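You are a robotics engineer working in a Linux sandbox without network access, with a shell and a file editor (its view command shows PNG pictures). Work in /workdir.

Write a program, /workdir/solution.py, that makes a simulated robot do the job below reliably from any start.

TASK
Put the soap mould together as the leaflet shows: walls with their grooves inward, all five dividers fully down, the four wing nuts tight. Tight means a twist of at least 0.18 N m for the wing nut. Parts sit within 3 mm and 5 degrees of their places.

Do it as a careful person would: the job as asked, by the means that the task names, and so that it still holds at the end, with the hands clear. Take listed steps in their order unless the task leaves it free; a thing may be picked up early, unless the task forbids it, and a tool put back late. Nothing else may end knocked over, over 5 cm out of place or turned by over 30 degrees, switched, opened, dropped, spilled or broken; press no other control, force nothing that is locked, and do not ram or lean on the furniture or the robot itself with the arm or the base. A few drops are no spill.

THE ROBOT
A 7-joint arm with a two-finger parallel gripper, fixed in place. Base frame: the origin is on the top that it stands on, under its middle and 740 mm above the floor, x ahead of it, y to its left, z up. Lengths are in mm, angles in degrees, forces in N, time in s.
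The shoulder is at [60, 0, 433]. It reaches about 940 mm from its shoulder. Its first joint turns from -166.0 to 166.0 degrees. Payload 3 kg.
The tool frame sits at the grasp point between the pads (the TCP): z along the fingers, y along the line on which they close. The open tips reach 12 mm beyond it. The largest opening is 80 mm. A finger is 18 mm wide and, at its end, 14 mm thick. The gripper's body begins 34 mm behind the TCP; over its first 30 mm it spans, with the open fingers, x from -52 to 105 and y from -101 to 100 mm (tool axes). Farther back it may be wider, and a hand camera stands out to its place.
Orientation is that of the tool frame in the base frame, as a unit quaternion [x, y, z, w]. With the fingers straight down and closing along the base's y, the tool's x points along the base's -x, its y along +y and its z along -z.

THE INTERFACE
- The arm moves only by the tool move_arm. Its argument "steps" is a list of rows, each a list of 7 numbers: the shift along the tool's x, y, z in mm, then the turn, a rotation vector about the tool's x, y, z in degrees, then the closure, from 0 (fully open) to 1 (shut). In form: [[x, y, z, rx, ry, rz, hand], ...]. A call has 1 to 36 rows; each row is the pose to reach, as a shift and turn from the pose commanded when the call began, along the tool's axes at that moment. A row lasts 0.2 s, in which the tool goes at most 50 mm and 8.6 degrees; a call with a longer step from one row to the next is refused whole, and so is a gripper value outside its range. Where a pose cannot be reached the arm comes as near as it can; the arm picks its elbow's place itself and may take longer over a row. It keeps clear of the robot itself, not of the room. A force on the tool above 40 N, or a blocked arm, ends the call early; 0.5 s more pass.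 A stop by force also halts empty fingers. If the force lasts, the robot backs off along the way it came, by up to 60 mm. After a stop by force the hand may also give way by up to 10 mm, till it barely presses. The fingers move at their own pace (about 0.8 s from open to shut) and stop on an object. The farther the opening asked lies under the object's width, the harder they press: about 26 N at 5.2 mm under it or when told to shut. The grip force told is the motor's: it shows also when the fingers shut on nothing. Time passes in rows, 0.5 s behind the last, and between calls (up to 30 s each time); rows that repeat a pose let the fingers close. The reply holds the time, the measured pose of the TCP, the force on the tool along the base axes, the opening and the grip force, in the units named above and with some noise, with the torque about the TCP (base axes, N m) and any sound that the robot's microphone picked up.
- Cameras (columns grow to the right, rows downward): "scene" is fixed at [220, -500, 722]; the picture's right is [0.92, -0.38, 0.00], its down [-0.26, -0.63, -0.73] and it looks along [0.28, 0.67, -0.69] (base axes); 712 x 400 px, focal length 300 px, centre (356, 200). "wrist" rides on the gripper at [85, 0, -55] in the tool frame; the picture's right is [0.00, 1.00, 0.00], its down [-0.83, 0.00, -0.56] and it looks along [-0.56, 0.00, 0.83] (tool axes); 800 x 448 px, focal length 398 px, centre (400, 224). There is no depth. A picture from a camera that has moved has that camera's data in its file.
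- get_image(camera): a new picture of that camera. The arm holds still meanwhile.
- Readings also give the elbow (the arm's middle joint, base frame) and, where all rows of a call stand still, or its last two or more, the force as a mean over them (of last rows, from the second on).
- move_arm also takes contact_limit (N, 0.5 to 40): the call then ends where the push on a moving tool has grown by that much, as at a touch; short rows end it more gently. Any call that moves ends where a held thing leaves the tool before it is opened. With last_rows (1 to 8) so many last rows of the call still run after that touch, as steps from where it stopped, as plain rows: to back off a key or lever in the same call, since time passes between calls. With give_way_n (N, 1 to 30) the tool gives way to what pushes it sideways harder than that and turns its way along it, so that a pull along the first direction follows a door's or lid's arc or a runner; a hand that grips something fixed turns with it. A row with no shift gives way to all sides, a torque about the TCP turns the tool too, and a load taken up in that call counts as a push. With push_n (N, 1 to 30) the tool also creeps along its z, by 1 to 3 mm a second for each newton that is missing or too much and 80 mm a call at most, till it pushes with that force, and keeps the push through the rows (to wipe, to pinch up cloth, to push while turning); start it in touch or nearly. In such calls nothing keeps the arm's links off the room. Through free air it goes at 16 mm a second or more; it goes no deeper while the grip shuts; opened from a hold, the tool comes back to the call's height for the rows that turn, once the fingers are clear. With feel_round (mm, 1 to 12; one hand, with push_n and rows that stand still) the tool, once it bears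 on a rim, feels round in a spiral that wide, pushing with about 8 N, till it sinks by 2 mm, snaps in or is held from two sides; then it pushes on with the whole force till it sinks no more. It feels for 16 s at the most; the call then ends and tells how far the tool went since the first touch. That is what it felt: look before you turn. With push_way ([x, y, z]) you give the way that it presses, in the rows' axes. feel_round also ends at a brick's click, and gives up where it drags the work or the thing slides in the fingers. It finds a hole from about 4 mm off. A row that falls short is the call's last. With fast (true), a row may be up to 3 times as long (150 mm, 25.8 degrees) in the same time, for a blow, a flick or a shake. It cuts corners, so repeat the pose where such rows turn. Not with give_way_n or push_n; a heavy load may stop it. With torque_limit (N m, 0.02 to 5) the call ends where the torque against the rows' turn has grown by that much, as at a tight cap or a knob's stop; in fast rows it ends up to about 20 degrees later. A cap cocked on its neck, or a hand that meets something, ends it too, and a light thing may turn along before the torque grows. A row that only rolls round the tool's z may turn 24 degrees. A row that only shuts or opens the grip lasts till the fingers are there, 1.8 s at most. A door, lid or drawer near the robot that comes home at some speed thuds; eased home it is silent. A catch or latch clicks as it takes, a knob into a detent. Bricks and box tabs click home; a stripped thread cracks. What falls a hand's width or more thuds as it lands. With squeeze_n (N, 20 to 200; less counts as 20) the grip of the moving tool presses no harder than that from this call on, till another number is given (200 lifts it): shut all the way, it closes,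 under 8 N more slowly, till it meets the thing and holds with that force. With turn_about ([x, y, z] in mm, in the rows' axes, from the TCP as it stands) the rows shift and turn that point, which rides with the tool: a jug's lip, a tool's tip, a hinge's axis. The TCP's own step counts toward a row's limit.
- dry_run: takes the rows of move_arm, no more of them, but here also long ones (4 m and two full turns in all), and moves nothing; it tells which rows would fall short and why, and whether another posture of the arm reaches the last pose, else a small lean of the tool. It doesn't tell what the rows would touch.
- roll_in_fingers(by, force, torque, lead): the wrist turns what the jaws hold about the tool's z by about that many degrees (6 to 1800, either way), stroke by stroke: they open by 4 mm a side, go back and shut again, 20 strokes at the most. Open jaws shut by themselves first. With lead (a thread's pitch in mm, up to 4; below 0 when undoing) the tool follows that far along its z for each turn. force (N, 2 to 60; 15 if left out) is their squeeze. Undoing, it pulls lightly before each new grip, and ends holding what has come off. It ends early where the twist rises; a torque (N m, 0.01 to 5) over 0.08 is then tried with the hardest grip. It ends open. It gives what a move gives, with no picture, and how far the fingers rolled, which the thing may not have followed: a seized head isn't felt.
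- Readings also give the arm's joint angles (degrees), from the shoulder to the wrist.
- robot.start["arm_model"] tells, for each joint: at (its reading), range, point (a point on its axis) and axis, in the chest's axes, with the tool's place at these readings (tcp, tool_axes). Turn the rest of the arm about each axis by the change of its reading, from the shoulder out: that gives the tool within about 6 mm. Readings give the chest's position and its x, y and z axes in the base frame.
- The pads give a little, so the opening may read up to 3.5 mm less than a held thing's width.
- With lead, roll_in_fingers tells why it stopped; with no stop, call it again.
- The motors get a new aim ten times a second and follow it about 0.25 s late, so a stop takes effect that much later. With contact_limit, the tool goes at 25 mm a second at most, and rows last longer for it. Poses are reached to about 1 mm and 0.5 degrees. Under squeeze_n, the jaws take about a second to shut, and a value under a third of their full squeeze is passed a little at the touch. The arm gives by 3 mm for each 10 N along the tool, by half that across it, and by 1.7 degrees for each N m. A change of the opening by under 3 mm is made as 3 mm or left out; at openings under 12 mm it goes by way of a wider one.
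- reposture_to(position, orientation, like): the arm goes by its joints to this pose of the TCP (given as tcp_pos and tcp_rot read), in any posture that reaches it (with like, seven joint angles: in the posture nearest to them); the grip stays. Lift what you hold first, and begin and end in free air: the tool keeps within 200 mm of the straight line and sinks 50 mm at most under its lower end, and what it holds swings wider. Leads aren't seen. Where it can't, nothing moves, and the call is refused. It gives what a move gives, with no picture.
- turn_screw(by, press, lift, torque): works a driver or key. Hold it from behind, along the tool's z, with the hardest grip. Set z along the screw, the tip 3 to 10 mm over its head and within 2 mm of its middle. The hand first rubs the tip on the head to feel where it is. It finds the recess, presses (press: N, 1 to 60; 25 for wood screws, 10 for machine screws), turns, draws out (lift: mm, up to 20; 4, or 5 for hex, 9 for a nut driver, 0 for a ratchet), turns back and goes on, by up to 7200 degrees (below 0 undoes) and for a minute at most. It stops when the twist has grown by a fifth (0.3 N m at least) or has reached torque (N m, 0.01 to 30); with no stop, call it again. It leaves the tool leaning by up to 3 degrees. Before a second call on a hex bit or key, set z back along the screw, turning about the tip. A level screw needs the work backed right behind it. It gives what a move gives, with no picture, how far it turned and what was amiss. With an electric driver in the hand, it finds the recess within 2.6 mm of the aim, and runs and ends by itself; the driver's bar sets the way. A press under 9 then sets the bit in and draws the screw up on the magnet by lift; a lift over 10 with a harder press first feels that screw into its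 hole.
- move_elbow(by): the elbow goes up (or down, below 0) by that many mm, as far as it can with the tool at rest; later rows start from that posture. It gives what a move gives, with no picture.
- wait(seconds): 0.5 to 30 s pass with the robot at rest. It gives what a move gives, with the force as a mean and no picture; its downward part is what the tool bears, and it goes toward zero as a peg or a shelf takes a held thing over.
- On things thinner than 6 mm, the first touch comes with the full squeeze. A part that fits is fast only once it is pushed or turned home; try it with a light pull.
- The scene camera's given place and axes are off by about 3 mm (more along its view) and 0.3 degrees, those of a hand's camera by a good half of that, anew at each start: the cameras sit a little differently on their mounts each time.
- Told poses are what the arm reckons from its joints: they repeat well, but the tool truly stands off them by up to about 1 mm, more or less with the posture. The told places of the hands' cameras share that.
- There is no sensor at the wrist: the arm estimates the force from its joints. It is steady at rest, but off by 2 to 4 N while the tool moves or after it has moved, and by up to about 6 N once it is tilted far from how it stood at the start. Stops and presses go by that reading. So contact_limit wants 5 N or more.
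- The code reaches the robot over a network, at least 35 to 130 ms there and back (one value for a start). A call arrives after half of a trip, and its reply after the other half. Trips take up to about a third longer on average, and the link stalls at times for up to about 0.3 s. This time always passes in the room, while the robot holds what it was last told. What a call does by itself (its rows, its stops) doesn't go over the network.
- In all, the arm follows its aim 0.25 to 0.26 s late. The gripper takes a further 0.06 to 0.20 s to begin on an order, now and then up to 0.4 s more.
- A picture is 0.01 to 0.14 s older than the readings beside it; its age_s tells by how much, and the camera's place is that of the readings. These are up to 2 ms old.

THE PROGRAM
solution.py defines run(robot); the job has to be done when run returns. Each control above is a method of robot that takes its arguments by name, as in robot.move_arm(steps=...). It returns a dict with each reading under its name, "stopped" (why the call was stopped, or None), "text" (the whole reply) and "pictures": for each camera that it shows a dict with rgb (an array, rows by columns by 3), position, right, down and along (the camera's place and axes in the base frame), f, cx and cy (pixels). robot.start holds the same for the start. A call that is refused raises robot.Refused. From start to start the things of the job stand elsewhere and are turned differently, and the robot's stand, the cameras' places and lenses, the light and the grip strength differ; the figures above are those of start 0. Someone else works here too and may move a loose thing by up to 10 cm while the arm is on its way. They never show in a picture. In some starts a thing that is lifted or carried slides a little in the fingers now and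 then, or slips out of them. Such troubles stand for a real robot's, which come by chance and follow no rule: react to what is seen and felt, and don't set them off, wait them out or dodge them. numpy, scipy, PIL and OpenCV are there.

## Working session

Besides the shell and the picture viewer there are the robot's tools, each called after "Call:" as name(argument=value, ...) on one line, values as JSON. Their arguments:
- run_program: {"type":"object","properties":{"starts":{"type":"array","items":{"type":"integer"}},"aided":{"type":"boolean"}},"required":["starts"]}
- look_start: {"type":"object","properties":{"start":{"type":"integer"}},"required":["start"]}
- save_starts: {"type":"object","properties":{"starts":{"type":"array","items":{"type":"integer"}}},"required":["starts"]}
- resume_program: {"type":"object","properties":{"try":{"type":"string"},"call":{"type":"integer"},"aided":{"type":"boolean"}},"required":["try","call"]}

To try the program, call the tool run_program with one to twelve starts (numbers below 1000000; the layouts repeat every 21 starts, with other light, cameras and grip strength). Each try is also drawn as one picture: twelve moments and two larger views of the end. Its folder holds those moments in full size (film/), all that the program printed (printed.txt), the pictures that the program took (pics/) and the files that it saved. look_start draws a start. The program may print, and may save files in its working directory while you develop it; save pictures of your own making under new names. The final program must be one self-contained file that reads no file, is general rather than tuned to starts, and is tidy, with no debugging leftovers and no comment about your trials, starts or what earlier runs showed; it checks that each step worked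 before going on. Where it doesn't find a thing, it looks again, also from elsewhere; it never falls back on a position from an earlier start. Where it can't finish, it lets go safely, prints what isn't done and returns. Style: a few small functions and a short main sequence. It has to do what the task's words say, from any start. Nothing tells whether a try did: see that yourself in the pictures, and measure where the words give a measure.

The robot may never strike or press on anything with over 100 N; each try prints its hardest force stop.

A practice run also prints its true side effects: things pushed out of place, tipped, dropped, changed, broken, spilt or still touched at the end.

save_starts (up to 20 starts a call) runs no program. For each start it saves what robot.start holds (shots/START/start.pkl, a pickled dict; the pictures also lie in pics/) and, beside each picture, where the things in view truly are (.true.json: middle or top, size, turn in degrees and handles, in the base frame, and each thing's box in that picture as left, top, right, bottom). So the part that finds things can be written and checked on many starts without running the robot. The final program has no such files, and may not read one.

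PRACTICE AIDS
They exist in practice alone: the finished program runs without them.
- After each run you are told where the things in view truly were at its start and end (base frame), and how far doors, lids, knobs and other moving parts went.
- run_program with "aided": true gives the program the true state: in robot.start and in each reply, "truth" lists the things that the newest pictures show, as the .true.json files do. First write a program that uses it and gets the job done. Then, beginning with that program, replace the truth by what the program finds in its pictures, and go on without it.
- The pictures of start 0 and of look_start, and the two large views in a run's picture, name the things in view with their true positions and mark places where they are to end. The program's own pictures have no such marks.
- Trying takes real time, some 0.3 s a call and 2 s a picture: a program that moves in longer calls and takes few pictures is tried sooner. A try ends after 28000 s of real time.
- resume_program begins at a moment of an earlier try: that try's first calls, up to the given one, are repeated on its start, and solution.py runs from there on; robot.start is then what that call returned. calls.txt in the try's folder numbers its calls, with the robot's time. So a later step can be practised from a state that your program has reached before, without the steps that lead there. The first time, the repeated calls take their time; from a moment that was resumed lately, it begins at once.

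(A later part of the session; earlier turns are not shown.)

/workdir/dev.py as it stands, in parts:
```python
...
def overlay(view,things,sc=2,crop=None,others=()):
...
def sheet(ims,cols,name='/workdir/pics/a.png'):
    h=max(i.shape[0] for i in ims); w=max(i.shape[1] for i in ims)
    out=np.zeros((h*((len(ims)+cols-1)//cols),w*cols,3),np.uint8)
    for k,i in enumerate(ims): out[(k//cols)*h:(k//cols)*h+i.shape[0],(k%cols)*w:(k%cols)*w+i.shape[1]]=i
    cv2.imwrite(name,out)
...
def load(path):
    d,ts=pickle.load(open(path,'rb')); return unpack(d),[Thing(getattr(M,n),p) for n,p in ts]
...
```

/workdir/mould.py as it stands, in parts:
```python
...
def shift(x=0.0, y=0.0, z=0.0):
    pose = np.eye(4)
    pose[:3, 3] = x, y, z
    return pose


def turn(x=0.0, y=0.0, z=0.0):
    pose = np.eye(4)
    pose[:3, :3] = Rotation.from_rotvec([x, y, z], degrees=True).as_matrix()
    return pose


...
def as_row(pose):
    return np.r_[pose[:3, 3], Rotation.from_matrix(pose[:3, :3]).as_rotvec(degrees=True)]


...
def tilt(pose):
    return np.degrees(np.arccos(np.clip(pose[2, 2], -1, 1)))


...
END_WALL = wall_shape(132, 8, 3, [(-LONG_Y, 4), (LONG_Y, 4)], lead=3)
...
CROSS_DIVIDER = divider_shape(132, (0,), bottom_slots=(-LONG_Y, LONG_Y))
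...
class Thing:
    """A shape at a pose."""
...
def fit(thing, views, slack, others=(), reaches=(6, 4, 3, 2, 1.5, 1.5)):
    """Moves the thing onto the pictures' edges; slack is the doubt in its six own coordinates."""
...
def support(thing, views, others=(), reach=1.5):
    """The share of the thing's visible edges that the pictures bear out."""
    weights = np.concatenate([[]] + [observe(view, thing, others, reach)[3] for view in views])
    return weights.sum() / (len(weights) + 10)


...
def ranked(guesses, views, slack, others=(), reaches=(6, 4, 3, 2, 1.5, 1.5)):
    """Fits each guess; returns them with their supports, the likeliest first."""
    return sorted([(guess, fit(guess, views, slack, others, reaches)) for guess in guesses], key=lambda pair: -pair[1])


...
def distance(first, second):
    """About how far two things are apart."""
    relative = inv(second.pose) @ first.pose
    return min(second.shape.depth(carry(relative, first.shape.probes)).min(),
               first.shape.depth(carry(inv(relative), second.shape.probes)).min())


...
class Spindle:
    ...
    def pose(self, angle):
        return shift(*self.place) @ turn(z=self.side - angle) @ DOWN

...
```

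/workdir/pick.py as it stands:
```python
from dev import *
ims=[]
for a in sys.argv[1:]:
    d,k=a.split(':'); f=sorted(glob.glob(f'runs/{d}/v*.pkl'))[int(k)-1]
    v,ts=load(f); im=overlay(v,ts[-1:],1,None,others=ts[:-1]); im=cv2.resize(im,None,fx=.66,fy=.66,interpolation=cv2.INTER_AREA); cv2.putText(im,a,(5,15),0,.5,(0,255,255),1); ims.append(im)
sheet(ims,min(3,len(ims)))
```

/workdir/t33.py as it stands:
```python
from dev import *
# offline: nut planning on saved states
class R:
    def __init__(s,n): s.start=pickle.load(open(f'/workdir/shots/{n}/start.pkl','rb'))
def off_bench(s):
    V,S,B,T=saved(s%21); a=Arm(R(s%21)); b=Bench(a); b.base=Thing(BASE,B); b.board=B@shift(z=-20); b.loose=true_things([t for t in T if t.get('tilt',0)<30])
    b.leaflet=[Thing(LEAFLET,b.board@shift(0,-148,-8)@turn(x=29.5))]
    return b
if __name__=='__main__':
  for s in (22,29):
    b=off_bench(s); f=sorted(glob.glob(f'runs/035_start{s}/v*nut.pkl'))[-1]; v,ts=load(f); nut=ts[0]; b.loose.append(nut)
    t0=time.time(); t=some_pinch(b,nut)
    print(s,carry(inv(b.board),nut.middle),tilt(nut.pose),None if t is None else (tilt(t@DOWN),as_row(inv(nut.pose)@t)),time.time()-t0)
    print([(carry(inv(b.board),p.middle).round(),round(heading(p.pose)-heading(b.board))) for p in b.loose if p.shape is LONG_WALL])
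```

```bash
cd /workdir; sed -n 186,222p runs/052_start74/log.txt | cut -c1-220; echo; sed -n 1,66p runs/052_start81/log.txt | cut -c1-220
```

```text
[58] mould 0.60 [-0.71  0.59  1.37  0.15  0.08  0.06]
marks 0.44 [-1.05  1.89  0.44] 0.17 [-1.18  2.11  0.64]
[59] held 0.85 [-1.05 -0.01  1.89 -0.09  0.44 -0.01] False
[60] mould 0.58 [ 0.65  0.02 -0.06  0.06  0.08 -0.06]
down 0 None [ 0.25  0.74  0.37  0.09 -0.01  0.  ] [-5.5, -3.1, 13.3]
[61] seated 0.92 [ 0.14 -0.35 -0.26 -0.04  0.07 -0.05] -0.19
[62] again 0.86 [-0.55 -0.33 -0.09 -0.37  0.02 -0.08]
closed 3.00 33.70 [-1.3, -0.4, 2.1] [ 0.15  0.18 -0.05  0.13 -0.3  -0.3 ]
TROUBLE place the arm was stopped: stopped in row 4: the held thing left the tool; the commanded pose is now the measured one 929.20 [317.  268.1 183.7] 0.00
follow 0.58 [500.4  195.74  27.75  -0.06   0.25   0.03]
mount [-0.03 -1.66  2.   -0.25  0.    0.17] [499.97 196.    28.    -0.06   0.03   0.05]
places cross divider 599 0 [array([-210.,   96.,   24.])]
[63] close
[64] close
[65] close
[66] close
fits [(0.26, 0.88, 40, -221.0, 99.0, 22.0), (0.23, 0.88, 41, -217.0, 99.0, 24.0), (0.12, 0.74, 58, -227.0, 103.0, 10.0), (0.12, 0.8, 134, -237.0, 96.0, 20.0)]
speck 0.67 [  0.19 184.     4.58] 0.27
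speck 0.62 [176.18 180.68   4.68] 0.56
speck 0.66 [-173.84  168.32    4.5 ] 1.18
speck 0.68 [-250.84  168.46    4.46] 1.04
TROUBLE place a cross divider is missing or cannot be gripped 1011.40 [193.6 291.7 234.6] 79.70
follow 0.55 [500.39 195.81  27.67  -0.1    0.09   0.06]
mount [-0.14 -1.65  2.   -0.24  0.05  0.14] [499.85 195.97  28.    -0.05  -0.01   0.06]
places cross divider 599 0 [array([-210.,   96.,   24.])]
[67] close
[68] close
[69] close
[70] close
fits [(0.25, 0.87, 41, -221.0, 99.0, 23.0), (0.24, 0.86, 43, -224.0, 100.0, 20.0), (0.13, 0.73, 59, -224.0, 105.0, 14.0), (0.13, 0.78, 126, -216.0, 92.0, 13.0)]
speck 0.68 [  0.19 184.     4.58] 0.32
speck 0.65 [176.18 180.68   4.68] 0.89
speck 0.68 [-174.84  168.32    4.5 ] 0.81
speck 0.68 [-250.84  168.46    4.46] 0.28
TROUBLE place a cross divider is missing or cannot be gripped 1112.70 [193.7 291.5 234.6] 79.70
follow 0.56 [500.44 195.91  27.87  -0.06   0.13   0.08]
mount [-0.12 -1.6   1.98 -0.21  0.04  0.14] [499.89 195.94  28.    -0.07   0.03   0.1 ]

base 0.52 [543.44 247.39  28.    -0.     0.01  -0.05]
follow 0.42 [550.94 246.99  26.72   0.08   0.12   0.18]
found cross divider 0.76 0.64 0 [-249.  104.   30.]
found cross divider 0.81 0.61 0 [-249.   58.   31.]
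found cross divider 0.81 0.56 0 [-249.   13.   31.]
found long divider 0.77 0.71 0 [225.  27.  30.]
found long divider 0.72 0.71 0 [180.  27.  30.]
found end wall 0.73 0.65 1 [-248.  -83.   26.]
found end wall 0.83 0.58 1 [-248.  -35.   27.]
found long wall 0.60 0.80 0 [263.   2.  22.]
found long wall 0.42 0.79 0 [338.  -9.  23.]
mount [-2.28 -0.61 -1.82  0.01 -0.18  0.1 ] [549.85 243.83  28.    -0.06   0.02   0.03]
speck 0.69 [ 84.92 172.07   5.03] 114.51
speck 0.61 [-147.02  103.88    4.98] 98.26
speck 0.63 [-15.1  198.99   5.01] 119.07
speck 0.54 [-155.12  218.87    4.98] 117.84
[1] nut 0.37 (array([-0.43, -0.04, -3.93]), np.float64(113.22320701595123), np.float64(-0.18077830275936982))
pick 41.00 37.34
[2] again 0.34 [ 0.22  2.13  0.03 -0.92 -0.54 -0.72]
touch 7.44 [ 4.86  0.04 -5.89 -0.13 -0.13 -0.49]
pinched 0.00 32.70
TROUBLE stand_nuts the fingers missed a part 93.20 [398.5 468.7  23.4] 0.00
follow 0.66 [549.92 243.81  27.65  -0.07   0.01  -0.01]
found cross divider 0.85 0.68 0 [-249.   58.   29.]
found cross divider 0.83 0.67 1 [-249.   13.   29.]
found cross divider 0.83 0.65 0 [-249.  103.   30.]
found long divider 0.75 0.74 0 [225.  27.  31.]
found long divider 0.73 0.71 0 [180.  26.  30.]
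found end wall 0.74 0.71 1 [-250.  -84.   21.]
found end wall 0.83 0.67 1 [-250.  -36.   21.]
found long wall 0.61 0.81 0 [263.   2.  23.]
found long wall 0.42 0.80 0 [338.  -8.  23.]
mount [-2.39 -0.48 -1.68  0.05 -0.13  0.07] [549.76 243.76  28.    -0.05   0.01   0.03]
speck 0.68 [-156.12  218.87    4.98] 98.59
speck 0.71 [ 84.92 172.07   5.03] 114.89
speck 0.61 [-146.02  102.88    4.98] 98.10
speck 0.62 [-16.1  198.99   5.01] 119.07
[3] nut 0.67 (array([ 0.77, -0.28,  0.05]), np.float64(98.9468005016222), np.float64(0.17818630793861906))
pick 41.00 22.96
[4] again 0.70 [ 0.15  0.05  0.67  0.15 -0.06 -0.06]
touch 7.34 [ 4.84  0.34 -5.91 -0.12 -0.16 -0.17]
pinched 0.00 33.40
TROUBLE stand_nuts the fingers missed a part 187.60 [391.1 479.7  24.3] 0.00
follow 0.73 [549.68 243.7   27.11  -0.07   0.06   0.01]
found cross divider 0.83 0.72 0 [-249.  103.   30.]
found cross divider 0.86 0.70 0 [-249.   57.   30.]
found cross divider 0.83 0.68 0 [-249.   12.   30.]
found long divider 0.74 0.70 0 [179.  26.  30.]
found long divider 0.78 0.66 0 [224.  26.  31.]
found end wall 0.74 0.70 0 [-249.  -84.   22.]
found end wall 0.83 0.66 0 [-249.  -36.   22.]
found long wall 0.61 0.76 0 [262.   1.  23.]
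found long wall 0.43 0.79 0 [338.  -8.  22.]
mount [-2.37 -0.56 -1.83  0.04 -0.14  0.07] [549.66 243.69  28.    -0.09   0.01   0.04]
speck 0.70 [ 84.92 172.07   5.03] 114.79
speck 0.60 [-146.02  102.88    4.98] 98.98
speck 0.60 [-15.1  197.99   5.01] 119.42
speck 0.59 [-155.12  219.87    4.98] 98.89
[5] nut 0.73 (array([ 0.9 , -1.09,  1.31]), np.float64(98.90067968606127), np.float64(-0.1829667137763431))
pick 28.00 24.91
[6] again 0.75 [ 0.54  0.17 -0.12 -0.37 -0.19 -0.03]
touch 7.38 [-3.06  0.4  -6.28 -0.01  0.11  0.09]
pinched 0.00 33.20
TROUBLE stand_nuts the fingers missed a part 289.70 [394.9 473.3  22.5] 0.00
follow 0.73 [549.87 243.92  26.89  -0.01   0.06   0.04]
found cross divider 0.84 0.72 0 [-249.  103.   30.]
```

```bash
cd /workdir; python pick.py 052_start76:33 052_start76:35 052_start76:37 052_start76:38 052_start76:39 052_start76:43; grep -n "log(" src/*.py | cut -c1-200
```

```text
src/c_arm.py:164:            log("REPOSTURE", self.joints, joints)
src/d_find.py:19:    light = np.log(colours + 20)
src/ee_survey.py:23:        log("base", score, as_row(pose))
src/ee_survey.py:36:    log("follow", score, as_row(bench.base.pose))
src/ee_survey.py:97:            log("found" if sure else "doubt", kind.name, colour, score, round(tilt(part.pose)), carry(inv(bench.board), part.middle).round())
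src/ee_survey.py:118:    log("places", kind.name, len(spots), len(likely), [carry(inv(bench.board), place).round() for place in places])
src/ee_survey.py:123:    for view in close: log("close", view=view, things=bench.things)
src/ee_survey.py:130:    log("fits", [(round(float(s), 2), round(float(c), 2), round(tilt(g.pose)), *carry(inv(bench.board), g.middle).round().tolist()) for g, s, c in found[:8:2]])
src/ee_survey.py:132:    for part in best: log("fallen", kind.name, round(tilt(part.pose)), carry(inv(bench.board), part.middle).round(), view=close[0], things=bench.things + best)
src/ee_survey.py:144:            log("speck", score, carry(inv(bench.board), spot), nut and tilt(nut.pose))
src/ee_survey.py:177:    log("mount", as_row(inv(bench.arm.told_mount) @ bench.arm.mount), as_row(bench.base.pose))
src/ef_handle.py:44:    log("touch", height, as_row(inv(goal) @ arm.pose))
src/ef_handle.py:53:        log("again", score, as_row(inv(thing.pose) @ guess.pose), view=view, things=[guess])
src/ef_handle.py:76:    log("pinched", arm.opening, arm.reply["grip_force"])
src/ef_handle.py:91:    log("lowered", as_row(inv(tool) @ arm.pose), arm.reply["ft_force"])
src/f_parts.py:70:    log("closed", arm.opening, arm.reply["grip_force"], arm.reply["ft_force"], as_row(inv(way[2]) @ arm.pose))
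src/f_parts.py:90:    log("marks", score, as_row(inv(view.tool) @ marks.pose @ grip)[[0, 2, 4]], slid_score - score, as_row(inv(view.tool) @ slid.pose @ grip)[[0, 2, 4]])
src/f_parts.py:104:    log("held", score, as_row(inv(view.tool) @ part.pose @ held.taken), has_slid, view=view, things=[part])
src/f_parts.py:124:        log("mould", score, as_row(inv(old) @ bench.base.pose), view=view, things=bench.mould + [thing])
src/f_parts.py:146:    log("levelled", as_row(inv(tool) @ arm.pose), arm.reply["ft_force"])
src/f_parts.py:157:    log("blocked", _, np.degrees(slope), view=view, things=[part])
src/f_parts.py:170:        log("down", attempt, stopped, as_row(inv(goal) @ arm.pose), arm.reply["ft_force"])
src/f_parts.py:178:                log("pushed", stopped, as_row(inv(goal) @ arm.pose), arm.reply["ft_force"])
src/f_parts.py:194:    log("seated", score, as_row(inv(bench.base.pose @ seat) @ part.pose), ends[:, 2].max(), view=view, things=bench.mould + [part])
src/ff_fallen.py:64:    log("swung", score, as_row(inv(view.tool) @ part.pose @ held.grip), view=view, things=[part])
src/ff_fallen.py:107:            log("place", carry(inv(bench.board) @ pose, kind.shape.middle), pose[2, :3], tilt(pose @ bench.held.grip @ DOWN))
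src/ff_fallen.py:119:        log("hold", axis, point, opening, tilt(tool @ DOWN), as_row(inv(part.pose) @ tool))
src/ff_fallen.py:170:            log("nudge", flat, carry(inv(part.pose), tool[:3, 3]), tilt(tool @ DOWN), way @ bench.board[:3, :3])
src/ff_fallen.py:177:            log("nudged", stopped, (arm.pose - tool)[:3, 3] @ bench.board[:3, :3], arm.reply["ft_force"])
src/g_nuts.py:16:        log("nut", score, found and (found.middle - nut.middle, tilt(found.pose), found.pose[2, 0]), view=views[-1] if views else None, things=[found or nut])
src/g_nuts.py:110:            log("low", height, len(way), round(marks[-1]))
src/g_nuts.py:114:    log("NOT LOW")
src/g_nuts.py:125:    log("held nut", score, as_row(held.grip @ inv(view.tool) @ nut.pose), view=view, things=[nut])
src/g_nuts.py:139:    log("pick", tilt(tool @ DOWN), least_tilt(inv(nut.pose) @ tool))
src/g_nuts.py:143:    log("set down", tilt(pose), tilt(pose @ bench.held.grip @ DOWN), carry(inv(bench.board), pose[:3, 3]))
src/g_nuts.py:157:            log("NO PINCH")
src/g_nuts.py:212:        log("stud", attempt, stopped, as_row(inv(top) @ arm.pose), arm.reply["ft_force"])
src/g_nuts.py:219:    log("started", (inv(top) @ arm.pose)[:3, 3], arm.reply["ft_force"], arm.opening)
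src/g_nuts.py:242:        log("nut on", score, as_row(inv(bench.base.pose @ shift(*stud, WALL_HEIGHT)) @ nut.pose), view=view, things=mould + [nut])
src/g_nuts.py:260:    log("twists", np.array(twists), spindle.arm.opening)
src/g_nuts.py:281:            log("tight", _)
src/h_main.py:21:        log("STILL HELD")
src/h_main.py:42:            log("TROUBLE", step.__name__, trouble, bench.arm.reply["time"], bench.arm.pose[:3, 3], bench.arm.opening)
src/h_main.py:53:    log("final", np.array(scores))
```

View /workdir/pics/a.png

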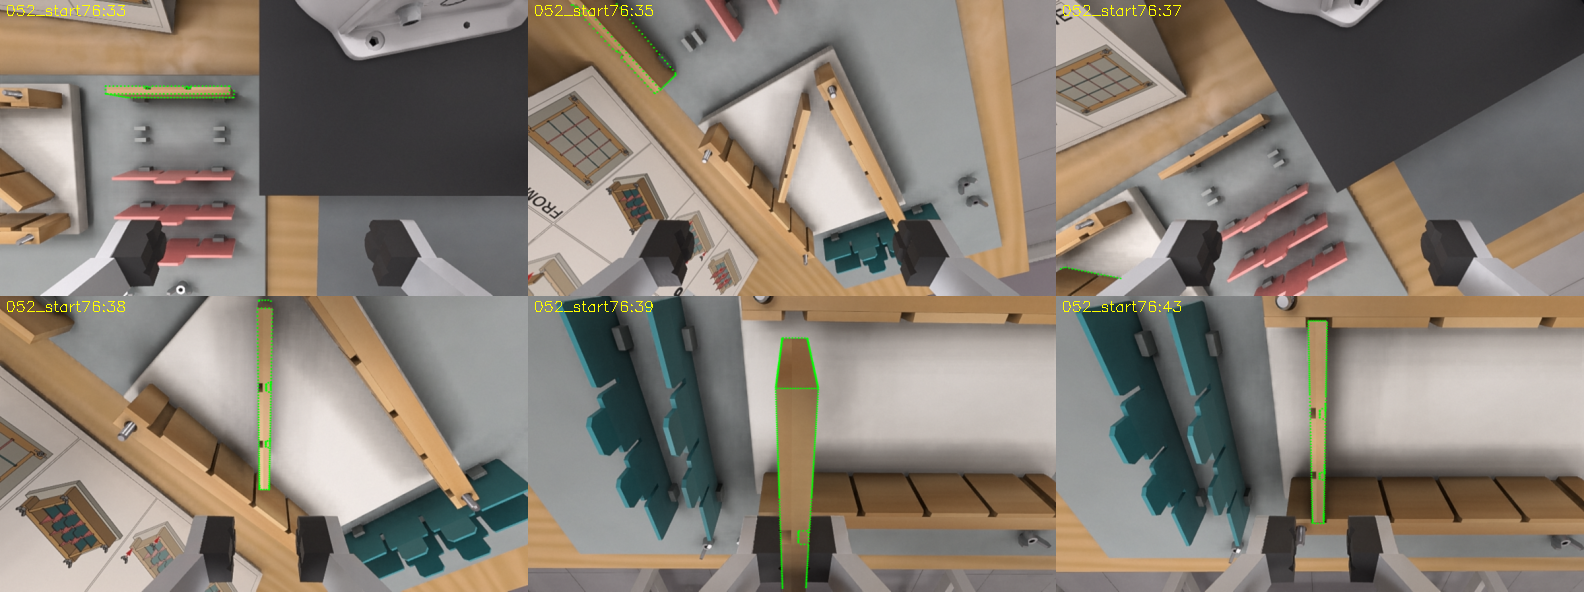

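```bash
cd /workdir; cat > t65.py <<'E'
from dev import *
from collections import defaultdict
R=defaultdict(list)
for f in sorted(glob.glob('runs/05[12]_start*/v*_again.pkl')+glob.glob('runs/05[12]_start*/v*_seated.pkl')):
    d,ts=pickle.load(open(f,'rb'))
    if ts[-1][0] not in ('END_WALL','LONG_WALL'): continue
    v,ts=load(f); p=ts[-1]; o=ts[:-1]
    if tilt(p.pose)>62: continue
    mid=shift(*p.shape.middle)
    s=[support(Thing(p.shape,p.pose@mid@t@inv(mid)),[v],o) for t in (turn(),turn(z=180),turn(y=180),turn(x=180))]
    R[(p.shape is END_WALL,f.split('_')[-1])].append((round(s[0]-s[1],3),round(s[0]-s[2],3),f[5:22]))
for k,v in R.items():
    print(k,len(v),[x for x in sorted(v)[:6]],'median',np.median([x[0] for x in v]),'upside',np.percentile([x[1] for x in v],[0,10,50,90]))
E
python t65.py
```

```text
(False, 'again.pkl') 51 [(np.float64(0.04), np.float64(0.019), '051_start72/v025_'), (np.float64(0.055), np.float64(0.021), '051_start67/v029_'), (np.float64(0.057), np.float64(0.017), '052_start77/v027_'), (np.float64(0.065), np.float64(0.032), '052_start84/v026_'), (np.float64(0.079), np.float64(0.022), '051_start71/v023_'), (np.float64(0.083), np.float64(0.014), '052_start80/v025_')] median 0.145 upside [0.01 0.02 0.03 0.04]
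(False, 'seated.pkl') 48 [(np.float64(0.113), np.float64(0.024), '052_start80/v030_'), (np.float64(0.115), np.float64(0.027), '051_start69/v028_'), (np.float64(0.115), np.float64(0.029), '051_start64/v040_'), (np.float64(0.118), np.float64(0.024), '052_start83/v031_'), (np.float64(0.118), np.float64(0.036), '052_start84/v031_'), (np.float64(0.134), np.float64(0.034), '051_start68/v026_')] median 0.1525 upside [0.02 0.03 0.04 0.04]
(True, 'again.pkl') 50 [(np.float64(-0.091), np.float64(0.014), '052_start76/v038_'), (np.float64(0.013), np.float64(0.035), '052_start85/v034_'), (np.float64(0.039), np.float64(0.014), '051_start64/v047_'), (np.float64(0.04), np.float64(-0.003), '051_start73/v039_'), (np.float64(0.041), np.float64(0.065), '052_start75/v035_'), (np.float64(0.043), np.float64(0.007), '051_start71/v035_')] median 0.066 upside [-0.01  0.    0.03  0.06]
(True, 'seated.pkl') 48 [(np.float64(-0.054), np.float64(0.02), '052_start76/v043_'), (np.float64(0.053), np.float64(0.015), '051_start62/v040_'), (np.float64(0.058), np.float64(0.055), '052_start78/v041_'), (np.float64(0.061), np.float64(0.021), '052_start80/v036_'), (np.float64(0.061), np.float64(0.023), '051_start68/v038_'), (np.float64(0.063), np.float64(0.048), '051_start67/v053_')] median 0.0825 upside [0.01 0.01 0.04 0.05]
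```

```bash
cd /workdir; python - <<'E'
from dev import *
ims=[]
for d,k in (('052_start74',63),('052_start74',64),('052_start74',65),('052_start74',66),('052_start81',2),('052_start81',4),('052_start81',5),('052_start81',6)):
    f=sorted(glob.glob(f'runs/{d}/v*.pkl'))[k-1]; v,ts=load(f)
    if '74' in d: ims.append(overlay(v,ts[-1:],1))
    else: ims.append(overlay(v,ts[-1:],3,400))
sheet(ims[:4],2); sheet(ims[4:],4,'/workdir/pics/b.png')
E
```

```text
(no output)
```

View /workdir/pics/a.png

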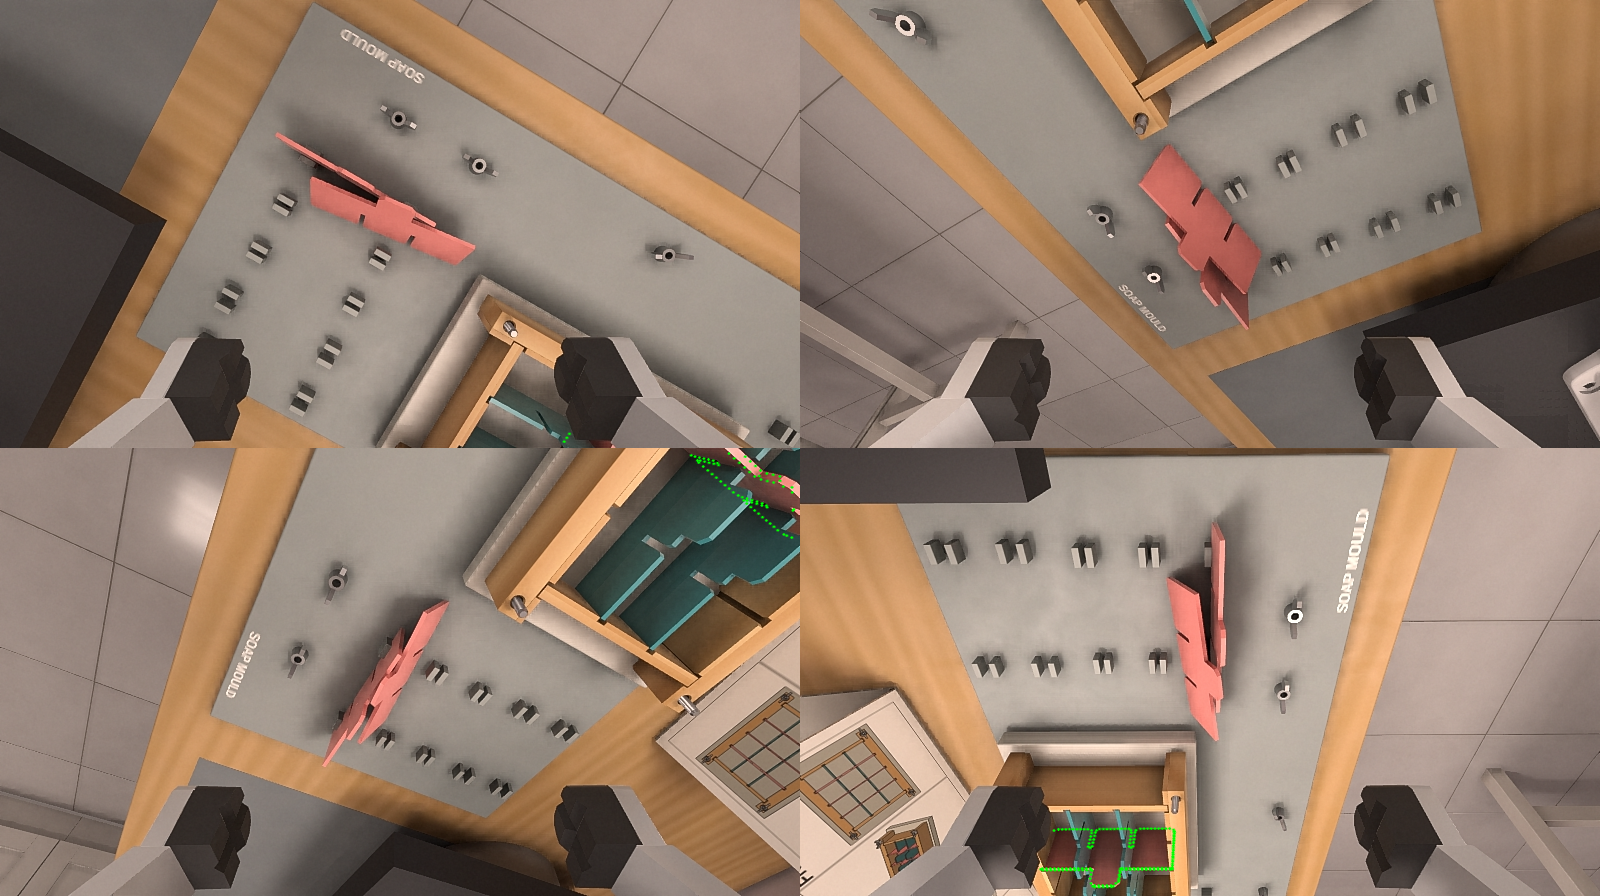

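View /workdir/pics/b.png

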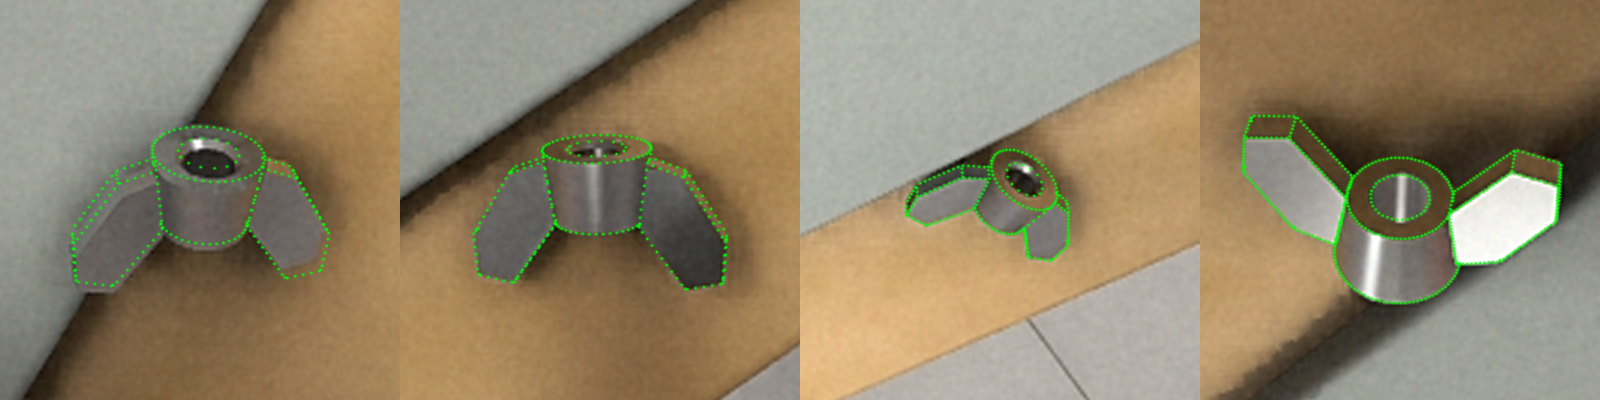

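```bash
cd /workdir; cat t45.py; cat > t66.py <<'E'
from dev import *
fs=sorted(glob.glob('runs/052_start74/v*.pkl'))
V=[load(f)[0] for f in fs[62:66]]; ts=load(fs[62])[1]
print([ (t.shape is CROSS_DIVIDER) for t in ts])
v,t=load(fs[61]); print(as_row(t[0].pose))
A=Thing(CROSS_DIVIDER,shift(245,301,8))
print('A alone',fit(A,V,(2,2,1,3,1,1),ts,(6,4,3,2,1.5)),as_row(A.pose))
G=[Thing(CROSS_DIVIDER,shift(281,290,35)@turn(z=7)@turn(y=p)@turn(x=r)@shift(0,0,-30.5)) for r in range(-50,-10,8) for p in (-6,0,6)]
R=ranked(G,V,(4,4,4,10,3,3),ts,(9,6,4,3,2,2,1.5)); B=R[0][0]; print('B alone',[round(s,2) for _,s in R],as_row(B.pose))
for _ in range(2): print(fit(A,V,(2,2,1,3,1,1),ts+[B]),fit(B,V,(2,2,1,3,1,1),ts+[A]))
print(as_row(A.pose),as_row(B.pose),distance(A,B))
sheet([overlay(v,[A,B],2,400) for v in V],4)
E
python t66.py
```

```text
from dev import *
from t33 import off_bench
from collections import Counter
M.log=lambda *a,**k:None
np.set_printoptions(precision=0)
def racks(b): b.racks=[Thing(RACK,p.pose@shift(s*k.rack)) for k in KINDS for s in (-1,1) for p in b.loose if p.shape is k.shape and k.rack]
def case(s,k,x,y,yaw,roll,ground):
    b=off_bench(s); racks(b); kind=KINDS[k]
    for kk in KINDS[:k]:
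        b.loose=[p for p in b.loose if p.shape is not kk.shape]; b.seated+=[(kk.shape,q) for q in kk.seats]
    part=Thing(kind.shape,shift(z=-8)@b.board@shift(x,y)@turn(z=yaw)@resting(kind.shape,turn(x=roll),ground))
    b.seated+=[(kind.shape,q) for q in kind.seats[1:]]; b.loose=[p for p in b.loose if not overlap(p,part) and p.shape is not kind.shape]+[part]
    return b,kind,part
CASES=((2,0,400,110,75.7,95,0),(17,0,300,35,90,-90,8),(4,0,300,35,90,90,8),(4,1,-255,-58,0,90,20),(15,1,-255,-58,0,-90,20),(4,2,255,30,90,90,8),(15,2,195,30,90,-90,20),(4,3,-255,140,0,-90,8),(15,3,-255,40,0,90,20),(1,3,-255,40,0,40,8))
if __name__=='__main__':
  for c in CASES:
    b,kind,part=case(*c); C=Counter()
    for t,o,h in part_pinches(b,kind,part):
        if not b.arm.chain.may_reach(t): C['far']+=1; continue
        if b.room(t,o,part,(),2)<=1.5:
            hand=Thing(HAND,t); fs=[Thing(JAWS[side],t@shift(y=side*o/2)) for side in (-1,1)]
            if hand.bounds[0][2]-8<1.5: C['hand low']+=1; continue
            for nm,piece in (('hand',hand),('fing',fs[0]),('fing',fs[1])):
                hit=[th for th in [*b.things,*b.leaflet,*b.racks,PLINTH] if (piece is hand or th is not part) and near(piece,th,2) and distance(piece,th)<=1.5]
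                if hit: C[nm+'-'+([k for k,v in vars(M).items() if v is hit[0].shape]+['plinth'])[0]]+=1; break
            continue
        if not b.arm.reaches(t): C['no ik']+=1; continue
        if not b.arm.reaches(shift(z=115)@t): C['no ik above']+=1; continue
        if not b.admits(shift(z=115)@t,t): C['wrist']+=1; continue
        C['ok']+=1
        if C['ok']>10: break
    print(c,kind.name,part.middle,dict(C),flush=True)
[False, False, False, False, False, False, False, True]
[244.19 255.84   9.46  -0.33   0.18  -0.07]
A alone 0.31394509980567514 [245.01 300.84   7.58  -0.75  -0.13   0.29]
B alone [np.float64(0.62), np.float64(0.62), np.float64(0.62), np.float64(0.62), np.float64(0.62), np.float64(0.62), np.float64(0.62), np.float64(0.62), np.float64(0.61), np.float64(0.58), np.float64(0.57), np.float64(0.49), np.float64(0.29), np.float64(0.28), np.float64(0.26)] [282.32 275.19   8.54 -29.31  -1.62   6.75]
0.3968827371691008 0.6235810985597088
0.4270220401832323 0.6230220199635533
[245.8  300.54   8.06  -2.04  -1.21   1.24] [282.32 275.2    8.57 -29.33  -1.6    6.75] -1.3550657316756123
```

View /workdir/pics/a.png

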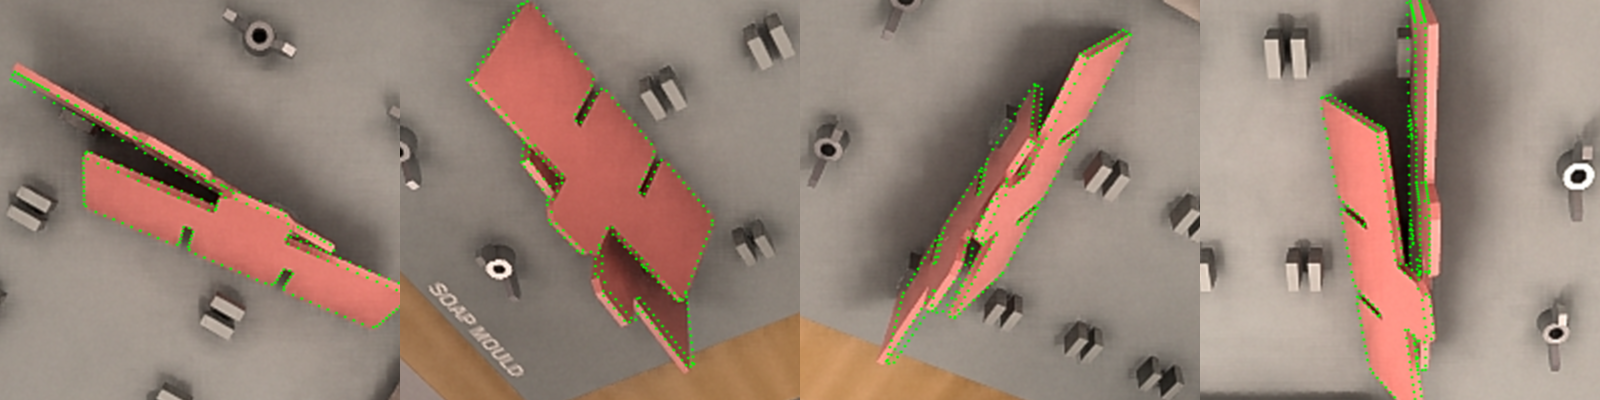

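```bash
cd /workdir; sed -n 86,135p src/ee_survey.py; sed -n 165,183p src/ee_survey.py; sed -n 56,76p src/f_parts.py; sed -n 186,197p src/f_parts.py; cat t33.py | head -20
```

```text
    earlier = [part for part in earlier if part.shape is kind.shape]
    found += ranked(earlier, views, (2, 2, 1, 1, 1, 1), bench.things, (3, 2, 1.5))
    return weighed(found, views, colour_clues(bench, kind, views))


def find_standing(bench, kind, views, earlier):
    """Takes in the parts that plainly stand upright; returns the doubtful ones."""
    doubtful = []
    for part, score, colour in resting_parts(bench, kind, views, [shift(z=BOARD_TOP)], earlier):
        if bench.missing(kind) and score > 0.35 and fits_in(bench, part, 1):
            sure = tilt(part.pose) < 8 and score > (0.48 if colour > 0.3 else 0.58)
            log("found" if sure else "doubt", kind.name, colour, score, round(tilt(part.pose)), carry(inv(bench.board), part.middle).round())
            (bench.loose if sure else doubtful).append(part)
    return doubtful


def coloured_spots(bench, kind, views):
    """The places over the board where the pictures best show the kind's colour on no known thing."""
    spots = carry(bench.board, box(range(-420, 421, 6), range(-150, 280, 6), range(0, 100, 6)))
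    clues = mean_clue(spots, views, colour_clues(bench, kind, views))
    return spots[clues > max(0.55, np.sort(clues)[-600])]


def find_fallen(bench, kind, views, doubtful):
    """Looks closely for a missing part in any pose, where the pictures show its outline or its colour."""
    rests = [turn(x=90), turn(x=-90)] + [turn(y=90), turn(y=-90)] * kind.is_wall
    found = resting_parts(bench, kind, views, [resting(kind.shape, rest) for rest in rests], doubtful)
    likely = [part for part, score, _ in found if score > 0.35 and fits_in(bench, part, 3)][:4]
    spots = coloured_spots(bench, kind, views)
    places = [part.middle for part in likely[:1]]
    if len(spots) > 40 and all(norm(np.median(spots, axis=0)[:2] - place[:2]) > 70 for place in places):
        places.append(np.median(spots, axis=0))
    log("places", kind.name, len(spots), len(likely), [carry(inv(bench.board), place).round() for place in places])
    bench.unsure = likely[:1]
    close = [view for place in places for view in bench.look_round(place, 310, 5 - len(places))]
    if not close:
        return False
    for view in close: log("close", view=view, things=bench.things)
    maps = colour_clues(bench, kind, views + close)
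    poses = [shift(z=drop) @ part.pose @ shift(*kind.shape.middle) for part in likely for drop in (0, -4, -8)]
    poses += covering_poses(kind.shape, spots, views + close, maps)[:8] if len(spots) > 40 else []
    turns = [turn(x=roll) @ turn(z=flip) for roll in (0, 180) for flip in (0, 180)] if kind.is_wall else [turn()]
    guesses = [Thing(kind.shape, pose @ turned @ shift(*-kind.shape.middle)) for pose in poses for turned in turns]
    found = weighed(ranked(guesses, close, (4, 4, 4, 10, 3, 3), bench.things, (9, 6, 4, 3, 2, 2, 1.5)), views + close, maps)
    log("fits", [(round(float(s), 2), round(float(c), 2), round(tilt(g.pose)), *carry(inv(bench.board), g.middle).round().tolist()) for g, s, c in found[:8:2]])
    best = [part for part, score, _ in found if score > 0.42 and fits_in(bench, part, 3)][:1]
    for part in best: log("fallen", kind.name, round(tilt(part.pose)), carry(inv(bench.board), part.middle).round(), view=close[0], things=bench.things + best)
    bench.loose, bench.unsure = bench.loose + best, bench.unsure * (not best)
    return bool(best)


def survey(bench):
    """Finds out afresh where everything is, and how the camera sits on the hand."""
    bench.arm.jaws(80)
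    if bench.base is None:
        find_base(bench)
    views, earlier = overview(bench), bench.loose + bench.unsure
    bench.loose, bench.unsure = [], []
    follow_base(bench, views)
    adjust(bench, views, False)
    doubtful = [part for kind in KINDS[::-1] if bench.missing(kind) for part in find_standing(bench, kind, views, earlier)]
    bench.arm.mount = adjust(bench, views, True)
    log("mount", as_row(inv(bench.arm.told_mount) @ bench.arm.mount), as_row(bench.base.pose))
    for kind in KINDS[::-1]:
        while bench.missing(kind) and find_fallen(bench, kind, views, doubtful):
            pass
    bench.racks = bench.racks or [Thing(RACK, part.pose @ shift(side * kind.rack)) for kind in KINDS for side in (-1, 1)
                                  for part in bench.loose if part.shape is kind.shape and kind.rack and tilt(part.pose) < 10]
    find_nuts(bench, views, earlier)
                break
    return best


def take(bench, kind, part, grasp):
    """Grips the part and lifts it."""
    arm = bench.arm
    arm.jaws(grasp.opening)
    arm.travel(grasp.way(part)[0], bench.cruise)
    look_again(bench, part, (1, 3, 3, 3, 0.5, 0.5) if tilt(part.pose) > 10 else (3, 3, 0.5, 0.3, 0.3, 1.5), 0.42)
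    way = grasp.way(part)
    arm.go(way[0])
    arm.go(*way[1:], contact_limit=10)
    arm.jaws(0)
    log("closed", arm.opening, arm.reply["grip_force"], arm.reply["ft_force"], as_row(inv(way[2]) @ arm.pose))
    if not max(kind.thickness - 3.5, 1) < arm.opening < kind.thickness + 2:
        raise Trouble(f"the fingers missed the {kind.name}")
    bench.loose.remove(part)
    bench.held = Held(kind.shape, grasp.grip)
    way = [shift(z=height) @ way[2] for height in (110, 18)] if stage(part.pose) else way
    arm.checked(arm.follow(straight(arm.aim, way[1], 6) + straight(way[1], way[0], 30)))


def check_seated(bench, kind, seat):
    view = bench.arm.look()
    bench.refit_mould([view])
    guesses = [Thing(kind.shape, bench.base.pose @ seat @ shift(z=height)) for height in (0, 5, 10)]
    part, score = ranked(guesses, [view], (0.7, 0.7, 4, 0.5, 3, 0.3), bench.mould)[0]
    ends = carry(inv(bench.base.pose) @ part.pose, [(x, 0, 0) for x in kind.shape.corners[:, 0]])
    log("seated", score, as_row(inv(bench.base.pose @ seat) @ part.pose), ends[:, 2].max(), view=view, things=bench.mould + [part])
    if score < 0.4 or ends[:, 2].max() > 4.5:
        raise Trouble(f"the {kind.name} is not down in its place")
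    bench.seated.append((kind.shape, seat))
from dev import *
# offline: nut planning on saved states
class R:
    def __init__(s,n): s.start=pickle.load(open(f'/workdir/shots/{n}/start.pkl','rb'))
def off_bench(s):
    V,S,B,T=saved(s%21); a=Arm(R(s%21)); b=Bench(a); b.base=Thing(BASE,B); b.board=B@shift(z=-20); b.loose=true_things([t for t in T if t.get('tilt',0)<30])
    b.leaflet=[Thing(LEAFLET,b.board@shift(0,-148,-8)@turn(x=29.5))]
    return b
if __name__=='__main__':
  for s in (22,29):
    b=off_bench(s); f=sorted(glob.glob(f'runs/035_start{s}/v*nut.pkl'))[-1]; v,ts=load(f); nut=ts[0]; b.loose.append(nut)
    t0=time.time(); t=some_pinch(b,nut)
    print(s,carry(inv(b.board),nut.middle),tilt(nut.pose),None if t is None else (tilt(t@DOWN),as_row(inv(nut.pose)@t)),time.time()-t0)
    print([(carry(inv(b.board),p.middle).round(),round(heading(p.pose)-heading(b.board))) for p in b.loose if p.shape is LONG_WALL])
```

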